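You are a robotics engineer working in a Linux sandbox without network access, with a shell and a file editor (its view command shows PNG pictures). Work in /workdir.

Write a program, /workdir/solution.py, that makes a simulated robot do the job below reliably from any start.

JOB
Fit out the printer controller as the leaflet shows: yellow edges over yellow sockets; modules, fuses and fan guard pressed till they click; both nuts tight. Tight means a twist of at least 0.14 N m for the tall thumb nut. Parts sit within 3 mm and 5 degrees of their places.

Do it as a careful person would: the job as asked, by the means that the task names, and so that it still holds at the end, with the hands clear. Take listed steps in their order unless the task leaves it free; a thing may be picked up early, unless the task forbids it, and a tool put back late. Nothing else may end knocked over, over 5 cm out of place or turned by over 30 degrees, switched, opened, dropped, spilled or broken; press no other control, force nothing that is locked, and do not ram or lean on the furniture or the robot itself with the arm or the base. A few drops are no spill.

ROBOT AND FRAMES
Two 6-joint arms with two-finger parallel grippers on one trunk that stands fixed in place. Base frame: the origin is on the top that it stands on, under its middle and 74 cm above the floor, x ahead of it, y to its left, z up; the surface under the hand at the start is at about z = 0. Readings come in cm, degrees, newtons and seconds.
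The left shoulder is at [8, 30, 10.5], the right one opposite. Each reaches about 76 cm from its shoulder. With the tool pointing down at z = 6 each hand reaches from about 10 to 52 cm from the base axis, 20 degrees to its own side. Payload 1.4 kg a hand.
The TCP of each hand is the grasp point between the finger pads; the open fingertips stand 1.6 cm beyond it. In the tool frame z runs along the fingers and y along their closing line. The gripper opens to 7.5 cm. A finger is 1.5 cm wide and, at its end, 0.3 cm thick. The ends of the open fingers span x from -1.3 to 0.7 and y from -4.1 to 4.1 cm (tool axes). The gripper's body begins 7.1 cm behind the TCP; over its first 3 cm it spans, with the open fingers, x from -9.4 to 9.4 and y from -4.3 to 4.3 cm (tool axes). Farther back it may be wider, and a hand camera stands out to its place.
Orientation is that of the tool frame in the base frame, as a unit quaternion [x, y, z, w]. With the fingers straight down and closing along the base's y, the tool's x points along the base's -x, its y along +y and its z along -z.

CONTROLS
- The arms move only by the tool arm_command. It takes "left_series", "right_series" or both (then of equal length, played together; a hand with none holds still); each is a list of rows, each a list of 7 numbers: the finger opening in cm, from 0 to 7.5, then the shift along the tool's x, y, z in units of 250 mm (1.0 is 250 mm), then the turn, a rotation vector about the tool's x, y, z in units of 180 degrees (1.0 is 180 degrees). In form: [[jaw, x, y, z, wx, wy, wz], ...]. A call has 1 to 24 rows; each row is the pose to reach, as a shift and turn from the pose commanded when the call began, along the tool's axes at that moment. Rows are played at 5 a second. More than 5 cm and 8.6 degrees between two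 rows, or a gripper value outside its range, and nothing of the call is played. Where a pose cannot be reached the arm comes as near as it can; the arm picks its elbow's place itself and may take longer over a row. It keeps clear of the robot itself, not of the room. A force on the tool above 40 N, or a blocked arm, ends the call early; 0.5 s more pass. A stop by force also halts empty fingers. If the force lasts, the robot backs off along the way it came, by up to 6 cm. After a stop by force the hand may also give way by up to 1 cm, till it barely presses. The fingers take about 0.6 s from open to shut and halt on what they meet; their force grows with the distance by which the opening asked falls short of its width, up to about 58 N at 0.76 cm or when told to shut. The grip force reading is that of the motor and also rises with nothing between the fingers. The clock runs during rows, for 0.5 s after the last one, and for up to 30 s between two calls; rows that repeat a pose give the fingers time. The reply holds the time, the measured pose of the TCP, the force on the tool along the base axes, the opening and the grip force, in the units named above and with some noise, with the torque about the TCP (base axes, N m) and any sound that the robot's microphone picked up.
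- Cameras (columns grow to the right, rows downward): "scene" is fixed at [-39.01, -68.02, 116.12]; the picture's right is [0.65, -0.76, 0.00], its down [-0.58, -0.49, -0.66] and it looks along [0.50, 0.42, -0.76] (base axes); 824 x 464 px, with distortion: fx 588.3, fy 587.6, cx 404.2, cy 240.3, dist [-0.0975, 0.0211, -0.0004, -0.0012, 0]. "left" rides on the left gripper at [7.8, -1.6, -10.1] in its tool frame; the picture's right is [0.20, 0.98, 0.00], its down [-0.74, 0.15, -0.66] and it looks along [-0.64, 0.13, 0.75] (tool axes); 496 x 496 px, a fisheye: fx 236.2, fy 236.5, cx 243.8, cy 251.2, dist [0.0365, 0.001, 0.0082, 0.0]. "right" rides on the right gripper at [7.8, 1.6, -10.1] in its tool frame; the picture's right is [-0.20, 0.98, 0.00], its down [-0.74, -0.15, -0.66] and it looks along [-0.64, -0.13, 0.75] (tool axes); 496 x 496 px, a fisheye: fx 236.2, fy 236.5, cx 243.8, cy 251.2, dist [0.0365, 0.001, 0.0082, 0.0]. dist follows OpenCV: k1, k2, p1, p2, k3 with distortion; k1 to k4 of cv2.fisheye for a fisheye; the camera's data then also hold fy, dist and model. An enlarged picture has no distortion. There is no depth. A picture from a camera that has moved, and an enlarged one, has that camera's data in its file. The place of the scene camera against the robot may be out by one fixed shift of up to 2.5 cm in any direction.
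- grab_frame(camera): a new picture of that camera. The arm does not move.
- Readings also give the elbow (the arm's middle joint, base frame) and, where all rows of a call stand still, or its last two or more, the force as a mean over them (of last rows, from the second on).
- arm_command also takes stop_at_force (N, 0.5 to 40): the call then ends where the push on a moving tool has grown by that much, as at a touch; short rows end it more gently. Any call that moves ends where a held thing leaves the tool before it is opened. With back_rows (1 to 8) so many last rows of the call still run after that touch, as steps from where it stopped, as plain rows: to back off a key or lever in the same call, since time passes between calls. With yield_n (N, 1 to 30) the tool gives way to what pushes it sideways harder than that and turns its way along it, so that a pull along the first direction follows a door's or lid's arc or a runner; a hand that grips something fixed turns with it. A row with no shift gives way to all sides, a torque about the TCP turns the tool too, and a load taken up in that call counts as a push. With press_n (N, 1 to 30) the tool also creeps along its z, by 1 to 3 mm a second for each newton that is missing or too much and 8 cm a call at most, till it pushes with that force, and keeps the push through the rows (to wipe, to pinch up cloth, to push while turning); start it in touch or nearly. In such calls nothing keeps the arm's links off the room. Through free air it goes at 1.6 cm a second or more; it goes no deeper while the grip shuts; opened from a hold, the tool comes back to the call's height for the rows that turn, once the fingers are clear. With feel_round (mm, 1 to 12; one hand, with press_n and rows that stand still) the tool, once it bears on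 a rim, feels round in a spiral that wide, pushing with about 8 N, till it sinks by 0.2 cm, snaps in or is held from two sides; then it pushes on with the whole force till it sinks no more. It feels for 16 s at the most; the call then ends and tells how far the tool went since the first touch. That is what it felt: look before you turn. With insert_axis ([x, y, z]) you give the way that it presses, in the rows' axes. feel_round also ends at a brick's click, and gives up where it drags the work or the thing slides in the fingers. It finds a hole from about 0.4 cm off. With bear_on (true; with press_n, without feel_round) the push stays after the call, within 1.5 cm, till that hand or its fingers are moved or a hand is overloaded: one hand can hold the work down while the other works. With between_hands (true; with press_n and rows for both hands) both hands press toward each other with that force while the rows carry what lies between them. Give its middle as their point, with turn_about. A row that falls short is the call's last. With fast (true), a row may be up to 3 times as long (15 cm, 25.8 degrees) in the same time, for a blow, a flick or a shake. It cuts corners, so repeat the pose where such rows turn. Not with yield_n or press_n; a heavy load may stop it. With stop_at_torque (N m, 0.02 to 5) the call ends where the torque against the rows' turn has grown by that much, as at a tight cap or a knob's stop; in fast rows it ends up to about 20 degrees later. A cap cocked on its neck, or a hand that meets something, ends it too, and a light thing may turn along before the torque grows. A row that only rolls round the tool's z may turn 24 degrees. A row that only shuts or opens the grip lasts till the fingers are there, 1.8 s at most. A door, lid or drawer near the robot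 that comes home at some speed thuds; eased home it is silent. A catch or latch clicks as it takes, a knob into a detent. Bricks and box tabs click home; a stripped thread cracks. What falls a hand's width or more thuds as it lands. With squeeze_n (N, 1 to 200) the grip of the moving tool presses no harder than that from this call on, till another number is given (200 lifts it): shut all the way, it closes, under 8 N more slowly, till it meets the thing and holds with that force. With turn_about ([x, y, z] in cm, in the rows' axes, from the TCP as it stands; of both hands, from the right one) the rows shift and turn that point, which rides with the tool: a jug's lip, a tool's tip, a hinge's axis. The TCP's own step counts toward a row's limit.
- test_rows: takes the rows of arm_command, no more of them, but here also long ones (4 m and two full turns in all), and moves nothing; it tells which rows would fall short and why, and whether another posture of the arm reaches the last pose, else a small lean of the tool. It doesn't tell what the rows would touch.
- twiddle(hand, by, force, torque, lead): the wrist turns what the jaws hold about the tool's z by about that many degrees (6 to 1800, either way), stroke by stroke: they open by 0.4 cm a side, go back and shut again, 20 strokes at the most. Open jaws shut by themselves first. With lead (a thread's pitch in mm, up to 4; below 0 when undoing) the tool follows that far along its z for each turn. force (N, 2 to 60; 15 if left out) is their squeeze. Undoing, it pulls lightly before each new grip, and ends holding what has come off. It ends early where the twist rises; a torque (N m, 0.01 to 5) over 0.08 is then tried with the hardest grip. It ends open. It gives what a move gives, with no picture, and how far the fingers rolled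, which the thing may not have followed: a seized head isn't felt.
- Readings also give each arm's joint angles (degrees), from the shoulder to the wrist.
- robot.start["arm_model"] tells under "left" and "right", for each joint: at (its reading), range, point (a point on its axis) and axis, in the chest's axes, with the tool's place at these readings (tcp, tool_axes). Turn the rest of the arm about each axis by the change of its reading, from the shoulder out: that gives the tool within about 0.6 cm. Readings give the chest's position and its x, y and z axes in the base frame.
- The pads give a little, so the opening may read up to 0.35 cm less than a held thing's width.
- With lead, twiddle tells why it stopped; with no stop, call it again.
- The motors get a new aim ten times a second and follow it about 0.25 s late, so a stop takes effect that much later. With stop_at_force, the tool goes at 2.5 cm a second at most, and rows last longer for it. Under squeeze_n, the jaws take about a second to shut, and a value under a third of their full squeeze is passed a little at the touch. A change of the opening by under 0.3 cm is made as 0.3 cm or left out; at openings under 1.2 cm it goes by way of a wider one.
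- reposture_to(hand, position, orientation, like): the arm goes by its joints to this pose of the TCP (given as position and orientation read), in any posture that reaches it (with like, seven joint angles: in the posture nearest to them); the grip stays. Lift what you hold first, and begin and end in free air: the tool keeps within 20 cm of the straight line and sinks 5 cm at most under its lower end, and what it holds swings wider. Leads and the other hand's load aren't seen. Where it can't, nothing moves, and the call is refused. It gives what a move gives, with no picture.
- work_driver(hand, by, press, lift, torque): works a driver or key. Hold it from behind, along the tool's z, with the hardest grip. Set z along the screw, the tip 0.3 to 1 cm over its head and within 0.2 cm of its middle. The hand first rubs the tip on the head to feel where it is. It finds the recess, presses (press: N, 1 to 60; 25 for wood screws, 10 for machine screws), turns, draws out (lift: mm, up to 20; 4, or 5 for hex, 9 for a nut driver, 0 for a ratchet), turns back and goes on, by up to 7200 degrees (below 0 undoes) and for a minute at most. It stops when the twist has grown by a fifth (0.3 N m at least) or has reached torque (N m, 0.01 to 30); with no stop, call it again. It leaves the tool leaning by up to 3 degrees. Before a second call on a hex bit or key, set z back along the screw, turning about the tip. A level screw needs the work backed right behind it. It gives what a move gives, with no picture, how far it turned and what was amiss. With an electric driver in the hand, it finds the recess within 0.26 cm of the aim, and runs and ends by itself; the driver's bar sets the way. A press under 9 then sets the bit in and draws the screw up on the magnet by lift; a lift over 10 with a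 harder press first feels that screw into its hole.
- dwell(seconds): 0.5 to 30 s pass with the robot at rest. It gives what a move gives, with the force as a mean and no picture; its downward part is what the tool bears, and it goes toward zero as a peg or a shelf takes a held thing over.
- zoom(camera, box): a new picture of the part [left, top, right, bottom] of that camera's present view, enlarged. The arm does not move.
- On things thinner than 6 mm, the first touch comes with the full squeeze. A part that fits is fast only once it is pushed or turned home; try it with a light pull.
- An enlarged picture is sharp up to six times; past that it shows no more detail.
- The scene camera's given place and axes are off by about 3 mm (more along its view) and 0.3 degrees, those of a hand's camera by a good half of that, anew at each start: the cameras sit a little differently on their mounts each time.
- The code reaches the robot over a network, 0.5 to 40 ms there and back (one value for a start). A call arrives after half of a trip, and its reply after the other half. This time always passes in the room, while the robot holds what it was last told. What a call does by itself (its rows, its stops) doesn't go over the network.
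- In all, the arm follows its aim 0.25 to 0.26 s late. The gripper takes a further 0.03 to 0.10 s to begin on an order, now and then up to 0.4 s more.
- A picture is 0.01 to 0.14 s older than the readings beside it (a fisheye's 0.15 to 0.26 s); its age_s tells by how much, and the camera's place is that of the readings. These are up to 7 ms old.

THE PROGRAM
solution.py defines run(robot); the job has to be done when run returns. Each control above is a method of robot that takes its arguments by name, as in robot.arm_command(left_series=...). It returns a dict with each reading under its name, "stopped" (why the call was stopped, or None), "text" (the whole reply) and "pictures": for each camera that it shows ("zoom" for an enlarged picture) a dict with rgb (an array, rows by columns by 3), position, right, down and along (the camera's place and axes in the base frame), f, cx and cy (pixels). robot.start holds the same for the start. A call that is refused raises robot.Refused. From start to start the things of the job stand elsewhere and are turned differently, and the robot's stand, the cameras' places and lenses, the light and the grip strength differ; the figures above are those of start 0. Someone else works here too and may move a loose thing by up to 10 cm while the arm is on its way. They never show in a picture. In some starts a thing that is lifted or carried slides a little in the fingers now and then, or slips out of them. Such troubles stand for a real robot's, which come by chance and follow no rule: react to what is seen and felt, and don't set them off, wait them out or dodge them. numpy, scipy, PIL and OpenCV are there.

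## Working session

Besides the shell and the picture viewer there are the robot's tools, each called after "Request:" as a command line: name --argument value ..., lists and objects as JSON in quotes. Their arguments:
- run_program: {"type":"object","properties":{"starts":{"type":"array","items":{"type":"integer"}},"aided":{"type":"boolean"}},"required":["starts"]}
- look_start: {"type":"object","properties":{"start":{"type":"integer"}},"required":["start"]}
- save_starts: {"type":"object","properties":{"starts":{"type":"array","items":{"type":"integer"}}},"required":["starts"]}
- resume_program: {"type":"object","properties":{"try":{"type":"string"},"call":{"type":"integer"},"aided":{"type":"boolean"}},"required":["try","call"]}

Start 0 reads:
t: 0.0
left_position: [39.94, 29.64, 12.11]
left_orientation: [-0.005, 1.0, -0.004, 0.004]
left_contact_force: [0.5, 0.2, 0.4]
left_moment: [-0.05, 0.01, -0.02]
left_finger_gap: 7.5
left_grip_force: 0.0
left_joint angles: [0.3, 24.6, 0.0, 75.4, 79.6, 89.5, 0.7]
left_elbow: [19.0, 29.9, 34.51]
right_position: [39.97, -29.65, 13.07]
right_orientation: [0.004, 1.0, 0.004, 0.004]
right_contact_force: [-0.5, 0.0, -0.4]
right_moment: [-0.01, -0.02, 0.04]
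right_finger_gap: 7.5
right_grip_force: 0.1
right_joint angles: [0.3, 24.9, 0.0, 72.8, 81.8, 89.6, 0.8]
right_elbow: [19.11, -29.91, 34.5]
chest position: [-0.01, -0.03, 10.5]
chest axes: [[1.0, 0.0, 0.0], [0.0, 1.0, 0.0], [0.0, 0.0, 1.0]]
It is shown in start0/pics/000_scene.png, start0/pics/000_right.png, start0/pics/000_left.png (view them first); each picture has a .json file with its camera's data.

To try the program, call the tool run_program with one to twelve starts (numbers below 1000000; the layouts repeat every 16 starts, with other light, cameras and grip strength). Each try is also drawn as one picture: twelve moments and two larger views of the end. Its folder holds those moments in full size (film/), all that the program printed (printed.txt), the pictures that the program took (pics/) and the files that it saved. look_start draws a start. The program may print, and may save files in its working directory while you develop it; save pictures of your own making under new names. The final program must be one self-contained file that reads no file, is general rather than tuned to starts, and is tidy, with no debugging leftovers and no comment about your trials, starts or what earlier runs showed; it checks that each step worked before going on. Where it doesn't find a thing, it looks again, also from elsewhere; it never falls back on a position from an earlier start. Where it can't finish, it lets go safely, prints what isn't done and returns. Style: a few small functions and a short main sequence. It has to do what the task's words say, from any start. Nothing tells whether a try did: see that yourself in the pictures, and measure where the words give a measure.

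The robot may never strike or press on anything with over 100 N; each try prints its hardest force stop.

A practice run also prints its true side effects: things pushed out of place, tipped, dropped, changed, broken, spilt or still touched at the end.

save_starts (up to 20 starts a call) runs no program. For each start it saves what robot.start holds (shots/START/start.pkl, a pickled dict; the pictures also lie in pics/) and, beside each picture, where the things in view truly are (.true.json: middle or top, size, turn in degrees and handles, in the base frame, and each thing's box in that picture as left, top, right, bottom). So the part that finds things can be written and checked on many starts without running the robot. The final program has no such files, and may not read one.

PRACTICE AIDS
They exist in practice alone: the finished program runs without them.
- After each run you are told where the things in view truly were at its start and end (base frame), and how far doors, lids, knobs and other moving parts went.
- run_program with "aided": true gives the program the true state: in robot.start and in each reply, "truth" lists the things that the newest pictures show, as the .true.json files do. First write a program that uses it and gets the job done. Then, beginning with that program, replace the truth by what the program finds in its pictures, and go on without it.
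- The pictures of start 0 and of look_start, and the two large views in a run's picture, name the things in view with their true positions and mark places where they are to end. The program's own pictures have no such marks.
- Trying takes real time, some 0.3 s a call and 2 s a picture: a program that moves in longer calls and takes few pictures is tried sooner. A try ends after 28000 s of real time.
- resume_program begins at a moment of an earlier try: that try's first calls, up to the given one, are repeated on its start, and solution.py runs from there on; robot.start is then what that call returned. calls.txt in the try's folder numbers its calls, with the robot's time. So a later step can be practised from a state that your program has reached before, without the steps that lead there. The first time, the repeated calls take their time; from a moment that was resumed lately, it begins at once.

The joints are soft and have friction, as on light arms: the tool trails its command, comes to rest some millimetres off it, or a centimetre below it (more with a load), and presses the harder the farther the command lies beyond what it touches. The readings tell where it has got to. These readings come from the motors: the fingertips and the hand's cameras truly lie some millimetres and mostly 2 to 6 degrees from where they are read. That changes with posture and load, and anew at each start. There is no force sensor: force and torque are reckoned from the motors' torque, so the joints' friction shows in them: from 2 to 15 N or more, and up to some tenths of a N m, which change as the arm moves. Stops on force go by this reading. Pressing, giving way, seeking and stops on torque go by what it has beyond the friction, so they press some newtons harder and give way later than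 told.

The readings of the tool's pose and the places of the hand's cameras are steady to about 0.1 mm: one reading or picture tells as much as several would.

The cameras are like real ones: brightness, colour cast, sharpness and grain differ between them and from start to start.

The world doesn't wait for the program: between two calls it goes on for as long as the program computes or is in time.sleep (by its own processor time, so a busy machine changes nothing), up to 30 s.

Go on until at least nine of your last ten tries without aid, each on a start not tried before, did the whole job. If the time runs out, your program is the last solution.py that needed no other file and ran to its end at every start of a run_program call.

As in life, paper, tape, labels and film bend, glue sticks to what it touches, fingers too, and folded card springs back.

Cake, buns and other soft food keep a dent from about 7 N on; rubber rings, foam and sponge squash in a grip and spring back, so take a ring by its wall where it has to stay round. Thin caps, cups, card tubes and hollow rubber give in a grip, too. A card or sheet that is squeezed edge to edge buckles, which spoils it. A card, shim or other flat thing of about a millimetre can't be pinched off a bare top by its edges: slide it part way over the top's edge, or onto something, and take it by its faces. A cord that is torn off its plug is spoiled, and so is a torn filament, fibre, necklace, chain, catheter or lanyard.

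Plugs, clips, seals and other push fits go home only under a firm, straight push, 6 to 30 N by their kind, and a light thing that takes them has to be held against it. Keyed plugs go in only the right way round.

```bash
cd /workdir; ls -laR . | head -50; cat start0/pics/*.json; nproc; free -g; python3 -V; pip list 2>/dev/null
```

```text
.:
total 16
drwxr-xr-x  4 agent agent 4096 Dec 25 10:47 .
drwxr-xr-x 22 root  root  4096 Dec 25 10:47 ..
drwxr-xr-x  2 agent agent 4096 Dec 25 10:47 pics
drwxr-xr-x  3 agent agent 4096 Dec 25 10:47 start0

./pics:
total 8
drwxr-xr-x 2 agent agent 4096 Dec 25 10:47 .
drwxr-xr-x 4 agent agent 4096 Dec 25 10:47 ..

./start0:
total 12
drwxr-xr-x 3 agent agent 4096 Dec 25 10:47 .
drwxr-xr-x 4 agent agent 4096 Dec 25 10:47 ..
drwxr-xr-x 2 agent agent 4096 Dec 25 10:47 pics

./start0/pics:
total 1280
drwxr-xr-x 2 agent agent   4096 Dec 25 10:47 .
drwxr-xr-x 3 agent agent   4096 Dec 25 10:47 ..
-rw-r--r-- 1 agent agent    266 Jan  1  1970 000_left.json
-rw-r--r-- 1 agent agent 325024 Jan  1  1970 000_left.png
-rw-r--r-- 1 agent agent    267 Jan  1  1970 000_right.json
-rw-r--r-- 1 agent agent 336473 Jan  1  1970 000_right.png
-rw-r--r-- 1 agent agent    277 Jan  1  1970 000_scene.json
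-rw-r--r-- 1 agent agent 618942 Jan  1  1970 000_scene.png
{"position": [32.09, 28.03, 22.1], "right": [-0.2104, 0.9776, -0.0103], "down": [0.7326, 0.1646, 0.6605], "along": [0.6474, 0.1314, -0.7508], "f": 236.2, "cx": 243.8, "cy": 251.2, "fy": 236.5, "dist": [0.0365, 0.001, 0.0082, 0.0], "model": "fisheye", "age_s": 0.236}{"position": [32.13, -28.07, 23.09], "right": [0.2125, 0.9771, 0.0077], "down": [0.7317, -0.1643, 0.6615], "along": [0.6477, -0.1349, -0.7499], "f": 236.2, "cx": 243.8, "cy": 251.2, "fy": 236.5, "dist": [0.0365, 0.001, 0.0082, 0.0], "model": "fisheye", "age_s": 0.23}{"position": [-39.01, -68.02, 116.12], "right": [0.6464, -0.763, 0.0], "down": [-0.5761, -0.4881, -0.6556], "along": [0.5002, 0.4238, -0.7551], "f": 588.3, "cx": 404.2, "cy": 240.3, "fy": 587.6, "dist": [-0.0975, 0.0211, -0.0004, -0.0012, 0], "model": "radial", "age_s": 0.072}2
               total        used        free      shared  buff/cache   available
Mem:               3           0           3           0           0           3
Swap:              0           0           0
Python 3.13.15
```

View /workdir/start0/pics/000_scene.png

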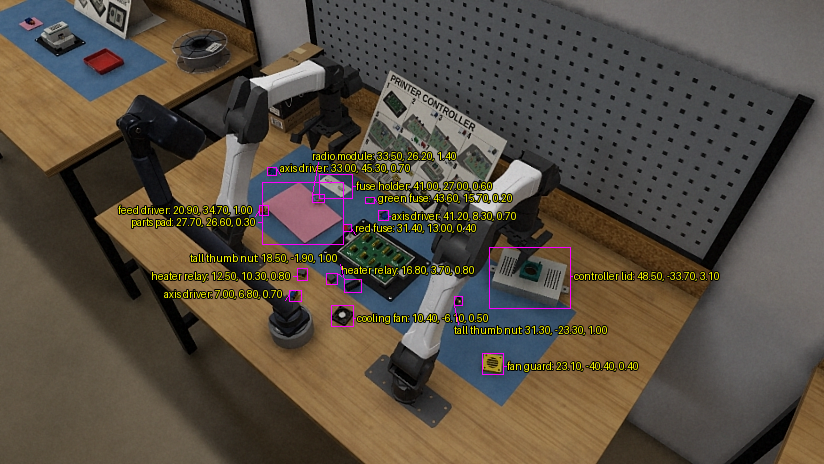

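View /workdir/start0/pics/000_right.png

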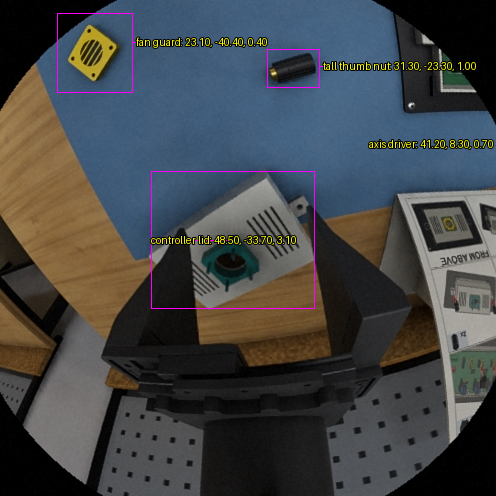

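View /workdir/start0/pics/000_left.png

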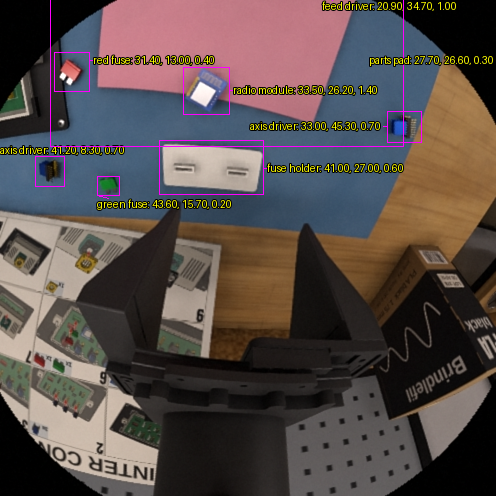

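Request:
save_starts --starts '[0,1,2,3,4,5,6,7,8,9,10,11,12,13,14,15]'

```text
shots/0: start.pkl, pics/000_scene.true.json, pics/000_right.true.json, pics/000_left.true.json
shots/1: start.pkl, pics/000_scene.true.json, pics/000_right.true.json, pics/000_left.true.json
shots/2: start.pkl, pics/000_scene.true.json, pics/000_right.true.json, pics/000_left.true.json
shots/3: start.pkl, pics/000_scene.true.json, pics/000_right.true.json, pics/000_left.true.json
shots/4: start.pkl, pics/000_scene.true.json, pics/000_right.true.json, pics/000_left.true.json
shots/5: start.pkl, pics/000_scene.true.json, pics/000_right.true.json, pics/000_left.true.json
shots/6: start.pkl, pics/000_scene.true.json, pics/000_right.true.json, pics/000_left.true.json
shots/7: start.pkl, pics/000_scene.true.json, pics/000_right.true.json, pics/000_left.true.json
shots/8: start.pkl, pics/000_scene.true.json, pics/000_right.true.json, pics/000_left.true.json
shots/9: start.pkl, pics/000_scene.true.json, pics/000_right.true.json, pics/000_left.true.json
shots/10: start.pkl, pics/000_scene.true.json, pics/000_right.true.json, pics/000_left.true.json
shots/11: start.pkl, pics/000_scene.true.json, pics/000_right.true.json, pics/000_left.true.json
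shots/12: start.pkl, pics/000_scene.true.json, pics/000_right.true.json, pics/000_left.true.json
shots/13: start.pkl, pics/000_scene.true.json, pics/000_right.true.json, pics/000_left.true.json
shots/14: start.pkl, pics/000_scene.true.json, pics/000_right.true.json, pics/000_left.true.json
shots/15: start.pkl, pics/000_scene.true.json, pics/000_right.true.json, pics/000_left.true.json
```

```bash
cd /workdir; python3 -c "
import numpy, scipy, cv2, PIL
print(numpy.__version__, scipy.__version__, cv2.__version__, PIL.__version__)
import pkgutil
print([m.name for m in pkgutil.iter_modules()])
"; which gcc g++ cc
```

```text
2.3.5 1.16.1 4.12.0 12.3.0
['cv2', 'robot_link', '__future__', '__hello__', '__phello__', '_aix_support', '_android_support', '_apple_support', '_collections_abc', '_colorize', '_compat_pickle', '_compression', '_ios_support', '_markupbase', '_opcode_metadata', '_osx_support', '_py_abc', '_pydatetime', '_pydecimal', '_pyio', '_pylong', '_pyrepl', '_sitebuiltins', '_strptime', '_sysconfigdata__linux_x86_64-linux-gnu', '_threading_local', '_weakrefset', 'abc', 'antigravity', 'argparse', 'ast', 'asyncio', 'base64', 'bdb', 'bisect', 'bz2', 'cProfile', 'calendar', 'cmd', 'code', 'codecs', 'codeop', 'collections', 'colorsys', 'compileall', 'concurrent', 'configparser', 'contextlib', 'contextvars', 'copy', 'copyreg', 'csv', 'ctypes', 'curses', 'dataclasses', 'datetime', 'dbm', 'decimal', 'difflib', 'dis', 'doctest', 'email', 'encodings', 'ensurepip', 'enum', 'filecmp', 'fileinput', 'fnmatch', 'fractions', 'ftplib', 'functools', 'genericpath', 'getopt', 'getpass', 'gettext', 'glob', 'graphlib', 'gzip', 'hashlib', 'heapq', 'hmac', 'html', 'http', 'idlelib', 'imaplib', 'importlib', 'inspect', 'io', 'ipaddress', 'json', 'keyword', 'linecache', 'locale', 'logging',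 'lzma', 'mailbox', 'mimetypes', 'modulefinder', 'multiprocessing', 'netrc', 'ntpath', 'nturl2path', 'numbers', 'opcode', 'operator', 'optparse', 'os', 'pathlib', 'pdb', 'pickle', 'pickletools', 'pkgutil', 'platform', 'plistlib', 'poplib', 'posixpath', 'pprint', 'profile', 'pstats', 'pty', 'py_compile', 'pyclbr', 'pydoc', 'pydoc_data', 'queue', 'quopri', 'random', 're', 'reprlib', 'rlcompleter', 'runpy', 'sched', 'secrets', 'selectors', 'shelve', 'shlex', 'shutil', 'signal', 'site', 'smtplib', 'socket', 'socketserver', 'sqlite3', 'sre_compile', 'sre_constants', 'sre_parse', 'ssl', 'stat', 'statistics', 'string', 'stringprep', 'struct', 'subprocess', 'symtable', 'sysconfig', 'tabnanny', 'tarfile', 'tempfile', 'test', 'textwrap', 'this', 'threading', 'timeit', 'tkinter', 'token', 'tokenize', 'tomllib', 'trace', 'traceback', 'tracemalloc', 'tty', 'turtle', 'turtledemo', 'types', 'typing', 'unittest', 'urllib', 'uuid', 'venv', 'warnings', 'wave', 'weakref', 'webbrowser', 'wsgiref', 'xml', 'xmlrpc', 'zipapp', 'zipfile', 'zipimport', 'zoneinfo', '_asyncio', '_bisect', '_blake2', '_bz2', '_codecs_cn', '_codecs_hk', '_codecs_iso2022', '_codecs_jp', '_codecs_kr', '_codecs_tw', '_contextvars', '_csv', '_ctypes', '_ctypes_test', '_curses', '_curses_panel', '_datetime', '_dbm', '_decimal', '_elementtree', '_gdbm', '_hashlib', '_heapq', '_interpchannels', '_interpqueues', '_interpreters', '_json', '_lsprof', '_lzma', '_md5', '_multibytecodec', '_multiprocessing', '_opcode', '_pickle', '_posixshmem', '_posixsubprocess', '_queue', '_random', '_sha1', '_sha2', '_sha3', '_socket', '_sqlite3', '_ssl', '_statistics', '_struct', '_testbuffer', '_testcapi', '_testclinic', '_testclinic_limited', '_testexternalinspection', '_testimportmultiple', '_testinternalcapi', '_testlimitedcapi', '_testmultiphase',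 '_testsinglephase', '_uuid', '_xxtestfuzz', '_zoneinfo', 'array', 'binascii', 'cmath', 'fcntl', 'grp', 'math', 'mmap', 'pyexpat', 'readline', 'resource', 'select', 'syslog', 'termios', 'unicodedata', 'xxlimited', 'xxlimited_35', 'xxsubtype', 'zlib', 'OpenGL', 'PIL', 'absl', 'etils', 'fsspec', 'glfw', 'importlib_resources', 'mujoco', 'numpy', 'scipy', 'typing_extensions', 'zipp']which: no gcc in (/usr/local/sbin:/usr/local/bin:/usr/sbin:/usr/bin:/sbin:/bin)
which: no g++ in (/usr/local/sbin:/usr/local/bin:/usr/sbin:/usr/bin:/sbin:/bin)
which: no cc in (/usr/local/sbin:/usr/local/bin:/usr/sbin:/usr/bin:/sbin:/bin)
```

```bash
cd /workdir; ls -R shots/0; python3 - <<'E'
import pickle, json
s=pickle.load(open('shots/0/start.pkl','rb'))
for k,v in s.items():
    if k=='pictures':
        for c,p in v.items():
            print(c,{kk:(vv.shape if kk=='rgb' else vv) for kk,vv in p.items()})
    else: print(k,':',v)
E
cat shots/0/pics/000_scene.true.json
```

```text
shots/0:
pics
start.pkl

shots/0/pics:
000_left.json
000_left.png
000_left.true.json
000_right.json
000_right.png
000_right.true.json
000_scene.json
000_scene.png
000_scene.true.json
stopped : None
text : t: 0.0
left_position: [39.94, 29.64, 12.11]
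left_orientation: [-0.005, 1.0, -0.004, 0.004]
left_contact_force: [0.5, 0.2, 0.4]
left_moment: [-0.05, 0.01, -0.02]
left_finger_gap: 7.5
left_grip_force: 0.0
left_joint angles: [0.3, 24.6, 0.0, 75.4, 79.6, 89.5, 0.7]
left_elbow: [19.0, 29.9, 34.51]
right_position: [39.97, -29.65, 13.07]
right_orientation: [0.004, 1.0, 0.004, 0.004]
right_contact_force: [-0.5, 0.0, -0.4]
right_moment: [-0.01, -0.02, 0.04]
right_finger_gap: 7.5
right_grip_force: 0.1
right_joint angles: [0.3, 24.9, 0.0, 72.8, 81.8, 89.6, 0.8]
right_elbow: [19.11, -29.91, 34.5]
chest position: [-0.01, -0.03, 10.5]
chest axes: [[1.0, 0.0, 0.0], [0.0, 1.0, 0.0], [0.0, 0.0, 1.0]]
t : 0.0
left_position : [39.94, 29.64, 12.11]
left_orientation : [-0.005, 1.0, -0.004, 0.004]
left_contact_force : [0.5, 0.2, 0.4]
left_moment : [-0.05, 0.01, -0.02]
left_finger_gap : 7.5
left_grip_force : 0.0
left_joint angles : [0.3, 24.6, 0.0, 75.4, 79.6, 89.5, 0.7]
left_elbow : [19.0, 29.9, 34.51]
right_position : [39.97, -29.65, 13.07]
right_orientation : [0.004, 1.0, 0.004, 0.004]
right_contact_force : [-0.5, 0.0, -0.4]
right_moment : [-0.01, -0.02, 0.04]
right_finger_gap : 7.5
right_grip_force : 0.1
right_joint angles : [0.3, 24.9, 0.0, 72.8, 81.8, 89.6, 0.8]
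right_elbow : [19.11, -29.91, 34.5]
chest position : [-0.01, -0.03, 10.5]
chest axes : [[1.0, 0.0, 0.0], [0.0, 1.0, 0.0], [0.0, 0.0, 1.0]]
scene {'position': array([-39.01, -68.02, 116.12]), 'right': array([ 0.6464, -0.763 ,  0.    ]), 'down': array([-0.5761, -0.4881, -0.6556]), 'along': array([ 0.5002,  0.4238, -0.7551]), 'f': 588.3, 'cx': 404.2, 'cy': 240.3, 'fy': 587.6, 'dist': array([-0.0975,  0.0211, -0.0004, -0.0012,  0.    ]), 'model': 'radial', 'age_s': 0.072, 'rgb': (464, 824, 3)}
right {'position': array([ 32.13, -28.07,  23.09]), 'right': array([0.2125, 0.9771, 0.0077]), 'down': array([ 0.7317, -0.1643,  0.6615]), 'along': array([ 0.6477, -0.1349, -0.7499]), 'f': 236.2, 'cx': 243.8, 'cy': 251.2, 'fy': 236.5, 'dist': array([0.0365, 0.001 , 0.0082, 0.    ]), 'model': 'fisheye', 'age_s': 0.23, 'rgb': (496, 496, 3)}
left {'position': array([32.09, 28.03, 22.1 ]), 'right': array([-0.2104,  0.9776, -0.0103]), 'down': array([0.7326, 0.1646, 0.6605]), 'along': array([ 0.6474,  0.1314, -0.7508]), 'f': 236.2, 'cx': 243.8, 'cy': 251.2, 'fy': 236.5, 'dist': array([0.0365, 0.001 , 0.0082, 0.    ]), 'model': 'fisheye', 'age_s': 0.236, 'rgb': (496, 496, 3)}
arm_model : {'left': {'at': [0.28, 24.64, 0.0, 75.36, 79.58, 89.55, 0.74], 'range': [[-148.0, 173.0], [-88.0, 118.0], [0.0, 0.0], [2.0, 175.0], [-88.0, 88.0], [2.0, 178.0], [-118.0, 118.0]], 'point': [[6.0, 30.0, -4.09], [8.0, 29.99, 0.0], [8.0, 29.99, 0.0], [19.01, 29.93, 24.0], [44.18, 29.81, 25.65], [48.18, 29.8, 18.28], [44.26, 29.79, 14.72]], 'axis': [[0.0, 0.0, -1.0], [0.0048, 1.0, 0.0], [0.0, 0.0, 0.0], [0.0048, 1.0, 0.0], [0.0048, 1.0, 0.0], [1.0, -0.0048, 0.0072], [-0.0071, 0.008, 0.9999]], 'slides': [False, False, False, False, False, False, False], 'tcp': [39.95, 29.65, 1.59], 'tool_axes': [[-0.9999, -0.008, -0.0071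], [-0.0079, 0.9999, -0.008], [0.0071, -0.008, -0.9999]]}, 'right': {'at': [0.27, 24.86, 0.0, 72.82, 81.84, 89.57, 0.81], 'range': [[-148.0, 173.0], [-88.0, 118.0], [0.0, 0.0], [2.0, 175.0], [-88.0, 88.0], [2.0, 178.0], [-118.0, 118.0]], 'point': [[6.0, -30.0, -4.09], [8.0, -29.99, 0.0], [8.0, -29.99, 0.0], [19.1, -29.94, 23.96], [44.18, -29.82, 26.63], [48.19, -29.8, 19.26], [44.27, -29.79, 15.7]], 'axis': [[0.0, 0.0, 1.0], [-0.0047, 1.0, 0.0], [0.0, 0.0, 0.0], [-0.0047, 1.0, 0.0], [-0.0047, 1.0, 0.0], [-1.0, -0.0047, -0.0084], [0.0083, 0.0075, -0.9999]], 'slides': [False, False, False, False, False, False, False], 'tcp': [39.98, -29.65, 2.56], 'tool_axes': [[-0.9999, 0.0094, -0.0083], [0.0094, 0.9999, 0.0076], [0.0083, 0.0075, -0.9999]]}}
{"time_s": 0.0, "things": [{"name": "controller lid", "centre": [48.5, -33.7, 3.1], "size": [20.4, 11.4, 6.2], "yaw": 110.0, "tilt": 0, "foot_top_z": [0.0, 6.2], "box": [489, 247, 570, 308]}, {"name": "cooling fan", "centre": [10.4, -6.1, 0.5], "size": [4.0, 4.0, 1.0], "yaw": -170.0, "tilt": 0, "foot_top_z": [0.0, 1.0], "box": [331, 305, 353, 326]}, {"name": "axis driver", "centre": [7.0, 6.8, 0.7], "size": [1.5, 2.0, 2.3], "yaw": 106.0, "tilt": 100, "foot_top_z": [-0.2, 1.7], "box": [289, 290, 301, 301]}, {"name": "axis driver", "centre": [41.2, 8.3, 0.7], "size": [1.5, 2.0, 2.3], "yaw": -105.0, "tilt": 100, "foot_top_z": [-0.2, 1.7], "box": [378, 210, 388, 220]}, {"name": "axis driver", "centre": [33.0, 45.3, 0.7], "size": [1.5, 2.0, 2.3], "yaw": -69.0, "tilt": 100, "foot_top_z": [-0.2, 1.7], "box": [267, 167, 276, 175]}, {"name": "feed driver", "centre": [20.9, 34.7, 1.0], "size": [1.5, 2.0, 2.3], "yaw": -177.0, "tilt": 103, "foot_top_z": [-0.3, 2.2], "box": [259, 205, 268, 215]}, {"name": "heater relay", "centre": [16.8, 3.7, 0.8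], "size": [1.6, 1.9, 2.4], "yaw": -5.0, "tilt": 90, "foot_top_z": [0.0, 1.6], "box": [326, 273, 337, 284]}, {"name": "heater relay", "centre": [12.5, 10.3, 0.8], "size": [1.6, 1.9, 2.4], "yaw": -154.0, "tilt": 90, "foot_top_z": [0.0, 1.6], "box": [297, 268, 307, 280]}, {"name": "radio module", "centre": [33.5, 26.2, 1.4], "size": [2.4, 2.9, 1.5], "yaw": 63.0, "tilt": 0, "foot_top_z": [0.6, 2.1], "box": [312, 194, 324, 202]}, {"name": "red fuse", "centre": [31.4, 13.0, 0.4], "size": [1.9, 0.5, 1.9], "yaw": -129.0, "tilt": 97, "foot_top_z": [0.0, 0.7], "box": [343, 224, 351, 231]}, {"name": "green fuse", "centre": [43.6, 15.7, 0.2], "size": [1.9, 0.5, 1.9], "yaw": -80.0, "tilt": 87, "foot_top_z": [-0.1, 0.5], "box": [365, 197, 374, 203]}, {"name": "fan guard", "centre": [23.1, -40.4, 0.4], "size": [4.2, 4.2, 0.8], "yaw": -151.0, "tilt": 0, "foot_top_z": [0.0, 0.8], "box": [482, 353, 503, 374]}, {"name": "tall thumb nut", "centre": [18.5, -1.9, 1.0], "size": [1.9, 1.9, 3.8], "yaw": 164.0, "tilt": 90, "foot_top_z": [0.0, 1.9], "box": [344, 279, 361, 292]}, {"name": "tall thumb nut", "centre": [31.3, -23.3, 1.0], "size": [1.9, 1.9, 3.8], "yaw": 96.0, "tilt": 90, "foot_top_z": [0.0, 1.9], "box": [454, 296, 462, 305]}, {"name": "fuse holder", "centre": [41.0, 27.0, 0.6], "size": [9.6, 4.4, 1.2], "yaw": -90.0, "tilt": 0, "foot_top_z": [0.0, 1.2], "box": [319, 174, 352, 198]}, {"name": "parts pad", "centre": [27.7, 26.6, 0.3], "size": [20.0, 13.0, 0.6], "yaw": -96.0, "tilt": 0, "foot_top_z": [0.0, 0.6], "box": [262, 182, 343, 244]}]}
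```

```bash
cd /workdir; cat > solution.py <<'E'
import numpy as np
from PIL import Image
def run(robot):
    for i,b in enumerate([[355,60,515,220],[360,65,440,145],[425,85,505,165],[355,120,435,200],[420,135,500,215],[315,210,445,310],[250,160,400,260]]):
        r=robot.zoom(camera='scene',box=b)
        p=r['pictures']['zoom']
        print(r['text']); print({k:(v.shape if k=='rgb' else v) for k,v in p.items()})
    r=robot.grab_frame(camera='left')
    print(r['text'], r.keys())
    r=robot.zoom(camera='left',box=[0,200,250,450])
    p=r['pictures']['zoom']
    print(r['text']); print({k:(v.shape if k=='rgb' else v) for k,v in p.items()})
    r=robot.arm_command(left_series=[[7.5,0,0,-0.1,0,0,0]])
    print(r['text'], r.keys(), r['pictures'].keys())
E
```

```text
(no output)
```

Request:
run_program --starts '[0]' --aided true

```text
start 0: the program ran to its end; ended at 1 s after 10 calls; force stops 0; side effects: none; picture: runs/002_start0/film.png
truly, at the start (base frame, cm): controller lid middle [48.5, -33.7, 3.1], turned 110.0 degrees; cooling fan middle [10.4, -6.1, 0.5], turned -170.0 degrees; axis driver middle [7.0, 6.8, 0.7], turned 106.0 degrees; axis driver middle [41.2, 8.3, 0.7], turned -105.0 degrees; axis driver middle [33.0, 45.3, 0.7], turned -69.0 degrees; feed driver middle [20.9, 34.7, 1.0], turned -177.0 degrees; heater relay middle [16.8, 3.7, 0.8], turned -5.0 degrees; heater relay middle [12.5, 10.3, 0.8], turned -154.0 degrees; radio module middle [33.5, 26.2, 1.4], turned 63.0 degrees; red fuse middle [31.4, 13.0, 0.4], turned -129.0 degrees; green fuse middle [43.6, 15.7, 0.2], turned -80.0 degrees; fan guard middle [23.1, -40.4, 0.4], turned -151.0 degrees; tall thumb nut middle [18.5, -1.9, 1.0], turned 164.0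 degrees; tall thumb nut middle [31.3, -23.3, 1.0], turned 96.0 degrees; fuse holder middle [41.0, 27.0, 0.6], turned -90.0 degrees; parts pad middle [27.7, 26.6, 0.3], turned -96.0 degrees
truly, at the end (base frame, cm): controller lid middle [48.5, -33.7, 3.1], turned 110.0 degrees; cooling fan middle [10.4, -6.1, 0.5], turned -170.0 degrees; axis driver middle [7.0, 6.8, 0.7], turned 106.0 degrees; axis driver middle [41.2, 8.3, 0.7], turned -105.0 degrees; axis driver middle [33.0, 45.3, 0.7], turned -69.0 degrees; feed driver middle [20.9, 34.7, 1.0], turned -177.0 degrees; heater relay middle [16.8, 3.7, 0.8], turned -5.0 degrees; heater relay middle [12.5, 10.3, 0.8], turned -154.0 degrees; radio module middle [33.5, 26.2, 1.4], turned 63.0 degrees; red fuse middle [31.4, 13.0, 0.4], turned -129.0 degrees; green fuse middle [43.6, 15.7, 0.2], turned -80.0 degrees; fan guard middle [23.1, -40.4, 0.4], turned -151.0 degrees; tall thumb nut middle [18.5, -1.9, 1.0], turned 164.0 degrees; tall thumb nut middle [31.3, -23.3, 1.0], turned 96.0 degrees; fuse holder middle [41.0, 27.0, 0.6], turned -90.0 degrees; parts pad middle [27.7, 26.6, 0.3], turned -96.0 degrees
: (460, 824, 3)}
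5.70 times; it has an f, cx and cy of its own
{'position': array([-39.01, -68.02, 116.12]), 'right': array([ 0.6464, -0.763 ,  0.    ]), 'down': array([-0.5761, -0.4881, -0.6556]), 'along': array([ 0.5002,  0.4238, -0.7551]), 'f': 3350.9, 'cx': 92.3, 'cy': 604.2, 'age_s': 0.086, 'rgb': (460, 824, 3)}
4.58 times; it has an f, cx and cy of its own
{'position': array([-39.01, -68.02, 116.12]), 'right': array([ 0.6464, -0.763 ,  0.    ]), 'down': array([-0.5761, -0.4881, -0.6556]), 'along': array([ 0.5002,  0.4238, -0.7551]), 'f': 2693.3, 'cx': 523.2, 'cy': 139.1, 'age_s': 0.096, 'rgb': (460, 824, 3)}
4.56 times; it has an f, cx and cy of its own
{'position': array([-39.01, -68.02, 116.12]), 'right': array([ 0.6464, -0.763 ,  0.    ]), 'down': array([-0.5761, -0.4881, -0.6556]), 'along': array([ 0.5002,  0.4238, -0.7551]), 'f': 2681.4, 'cx': 775.4, 'cy': 369.1, 'age_s': 0.049, 'rgb': (460, 824, 3)}
taken dict_keys(['stopped', 'text', 'taken', 'truth', 'pictures'])
0.85 times; it has an f, cx and cy of its own
{'position': array([32.09, 28.02, 22.1 ]), 'right': array([-0.2101,  0.9777, -0.0106]), 'down': array([0.7325, 0.1645, 0.6606]), 'along': array([ 0.6476,  0.131 , -0.7507]), 'f': 200.8, 'cx': 430.5, 'cy': 65.1, 'age_s': 0.243, 'rgb': (496, 496, 3)}
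t: 0.8
left_position: [40.44, 29.62, 14.59]
left_orientation: [-0.003, 1.0, -0.004, 0.015]
left_contact_force: [-3.8, 0.2, -1.4]
left_moment: [-0.01, -0.06, 0.0]
left_finger_gap: 7.5
left_grip_force: 0.1
left_joint angles: [0.3, 25.3, 0.0, 68.5, 84.5, 89.5, 0.7]
left_elbow: [19.29, 29.9, 34.42]
right_position: [39.98, -29.63, 13.08]
right_orientation: [0.004, 1.0, 0.004, 0.004]
right_contact_force: [-0.6, -0.3, -0.4]
right_moment: [0.0, 0.01, -0.02]
right_finger_gap: 7.5
right_grip_force: 0.1
right_joint angles: [0.3, 24.9, 0.0, 72.8, 81.8, 89.6, 0.8]
right_elbow: [19.11, -29.91, 34.5]
left joints allow a turn about the tool's z of: [120.0, -120.0]
chest position: [-0.01, -0.03, 10.5]
chest axes: [[1.0, 0.0, 0.0], [0.0, 1.0, 0.0], [0.0, 0.0, 1.0]] dict_keys(['stopped', 'text', 't', 'left_position', 'left_orientation', 'left_contact_force', 'left_moment', 'left_finger_gap', 'left_grip_force', 'left_joint angles', 'left_elbow', 'right_position', 'right_orientation', 'right_contact_force', 'right_moment', 'right_finger_gap', 'right_grip_force', 'right_joint angles', 'right_elbow', "left joints allow a turn about the tool's z of", 'chest position', 'chest axes', 'truth', 'pictures']) dict_keys([])
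```

```bash
cd /workdir; ls -R runs; cat runs/002_start0/calls.txt; cat runs/002_start0/printed.txt | head -20; cat runs/002_start0/pics/*zoom.json | head -c 3000
```

```text
runs:
002_start0

runs/002_start0:
calls.txt
film
film.png
pics
printed.txt
solution.py

runs/002_start0/film:
00_0s.png
01_0s.png
02_0s.png
03_0s.png
04_0s.png
05_0s.png
06_1s.png
07_1s.png
08_1s.png
09_1s.png
10_1s.png
11_1s.png

runs/002_start0/pics:
000_left.json
000_left.png
000_right.json
000_right.png
000_scene.json
000_scene.png
001_zoom.json
001_zoom.png
002_zoom.json
002_zoom.png
003_zoom.json
003_zoom.png
004_zoom.json
004_zoom.png
005_zoom.json
005_zoom.png
006_zoom.json
006_zoom.png
007_zoom.json
007_zoom.png
008_left.json
008_left.png
009_zoom.json
009_zoom.png
1 0.0 s zoom
2 0.0 s zoom
3 0.0 s zoom
4 0.1 s zoom
5 0.1 s zoom
6 0.1 s zoom
7 0.1 s zoom
8 0.1 s grab_frame
9 0.1 s zoom
10 0.8 s arm_command
2.83 times; it has an f, cx and cy of its own
{'position': array([-39.01, -68.02, 116.12]), 'right': array([ 0.6464, -0.763 ,  0.    ]), 'down': array([-0.5761, -0.4881, -0.6556]), 'along': array([ 0.5002,  0.4238, -0.7551]), 'f': 1665.3, 'cx': 323.1, 'cy': 517.4, 'age_s': 0.102, 'rgb': (460, 824, 3)}
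5.65 times; it has an f, cx and cy of its own
{'position': array([-39.01, -68.02, 116.12]), 'right': array([ 0.6464, -0.763 ,  0.    ]), 'down': array([-0.5761, -0.4881, -0.6556]), 'along': array([ 0.5002,  0.4238, -0.7551]), 'f': 3321.6, 'cx': 435.3, 'cy': 999.8, 'age_s': 0.046, 'rgb': (460, 824, 3)}
5.64 times; it has an f, cx and cy of its own
{'position': array([-39.01, -68.02, 116.12]), 'right': array([ 0.6464, -0.763 ,  0.    ]), 'down': array([-0.5761, -0.4881, -0.6556]), 'along': array([ 0.5002,  0.4238, -0.7551]), 'f': 3318.0, 'cx': 65.7, 'cy': 885.5, 'age_s': 0.046, 'rgb': (460, 824, 3)}
5.70 times; it has an f, cx and cy of its own
{'position': array([-39.01, -68.02, 116.12]), 'right': array([ 0.6464, -0.763 ,  0.    ]), 'down': array([-0.5761, -0.4881, -0.6556]), 'along': array([ 0.5002,  0.4238, -0.7551]), 'f': 3354.7, 'cx': 464.5, 'cy': 689.8, 'age_s': 0.076, 'rgb': (460, 824, 3)}
5.70 times; it has an f, cx and cy of its own
{'position': array([-39.01, -68.02, 116.12]), 'right': array([ 0.6464, -0.763 ,  0.    ]), 'down': array([-0.5761, -0.4881, -0.6556]), 'along': array([ 0.5002,  0.4238, -0.7551]), 'f': 3350.9, 'cx': 92.3, 'cy': 604.2, 'age_s': 0.086, 'rgb': (460, 824, 3)}
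4.58 times; it has an f, cx and cy of its own
{'position': array([-39.01, -68.02, 116.12]), 'right': array([ 0.6464, -0.763 ,  0.    ]), 'down': array([-0.5761, -0.4881, -0.6556]), 'along': array([ 0.5002,  0.4238, -0.7551]), 'f': 2693.3, 'cx': 523.2, 'cy': 139.1, 'age_s': 0.096, 'rgb': (460, 824, 3)}
4.56 times; it has an f, cx and cy of its own
{'position': array([-39.01, -68.02, 116.12]), 'right': array([ 0.6464, -0.763 ,  0.    ]), 'down': array([-0.5761, -0.4881, -0.6556]), 'along': array([ 0.5002,  0.4238, -0.7551]), 'f': 2681.4, 'cx': 775.4, 'cy': 369.1, 'age_s': 0.049, 'rgb': (460, 824, 3)}
taken dict_keys(['stopped', 'text', 'taken', 'truth', 'pictures'])
0.85 times; it has an f, cx and cy of its own
{'position': array([32.09, 28.02, 22.1 ]), 'right': array([-0.2101,  0.9777, -0.0106]), 'down': array([0.7325, 0.1645, 0.6606]), 'along': array([ 0.6476,  0.131 , -0.7507]), 'f': 200.8, 'cx': 430.5, 'cy': 65.1, 'age_s': 0.243, 'rgb': (496, 496, 3)}
t: 0.8
left_position: [40.44, 29.62, 14.59]
left_orientation: [-0.003, 1.0, -0.004, 0.015]
{"position": [-39.01, -68.02, 116.12], "right": [0.6464, -0.763, 0.0], "down": [-0.5761, -0.4881, -0.6556], "along": [0.5002, 0.4238, -0.7551], "f": 1665.3, "cx": 323.1, "cy": 517.4, "age_s": 0.102}{"position": [-39.01, -68.02, 116.12], "right": [0.6464, -0.763, 0.0], "down": [-0.5761, -0.4881, -0.6556], "along": [0.5002, 0.4238, -0.7551], "f": 3321.6, "cx": 435.3, "cy": 999.8, "age_s": 0.046}{"position": [-39.01, -68.02, 116.12], "right": [0.6464, -0.763, 0.0], "down": [-0.5761, -0.4881, -0.6556], "along": [0.5002, 0.4238, -0.7551], "f": 3318.0, "cx": 65.7, "cy": 885.5, "age_s": 0.046}{"position": [-39.01, -68.02, 116.12], "right": [0.6464, -0.763, 0.0], "down": [-0.5761, -0.4881, -0.6556], "along": [0.5002, 0.4238, -0.7551], "f":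 3354.7, "cx": 464.5, "cy": 689.8, "age_s": 0.076}{"position": [-39.01, -68.02, 116.12], "right": [0.6464, -0.763, 0.0], "down": [-0.5761, -0.4881, -0.6556], "along": [0.5002, 0.4238, -0.7551], "f": 3350.9, "cx": 92.3, "cy": 604.2, "age_s": 0.086}{"position": [-39.01, -68.02, 116.12], "right": [0.6464, -0.763, 0.0], "down": [-0.5761, -0.4881, -0.6556], "along": [0.5002, 0.4238, -0.7551], "f": 2693.3, "cx": 523.2, "cy": 139.1, "age_s": 0.096}{"position": [-39.01, -68.02, 116.12], "right": [0.6464, -0.763, 0.0], "down": [-0.5761, -0.4881, -0.6556], "along": [0.5002, 0.4238, -0.7551], "f": 2681.4, "cx": 775.4, "cy": 369.1, "age_s": 0.049}{"position": [32.09, 28.02, 22.1], "right": [-0.2101, 0.9777, -0.0106], "down": [0.7325, 0.1645, 0.6606], "along": [0.6476, 0.131, -0.7507], "f": 200.8, "cx": 430.5, "cy": 65.1, "age_s": 0.243}
```

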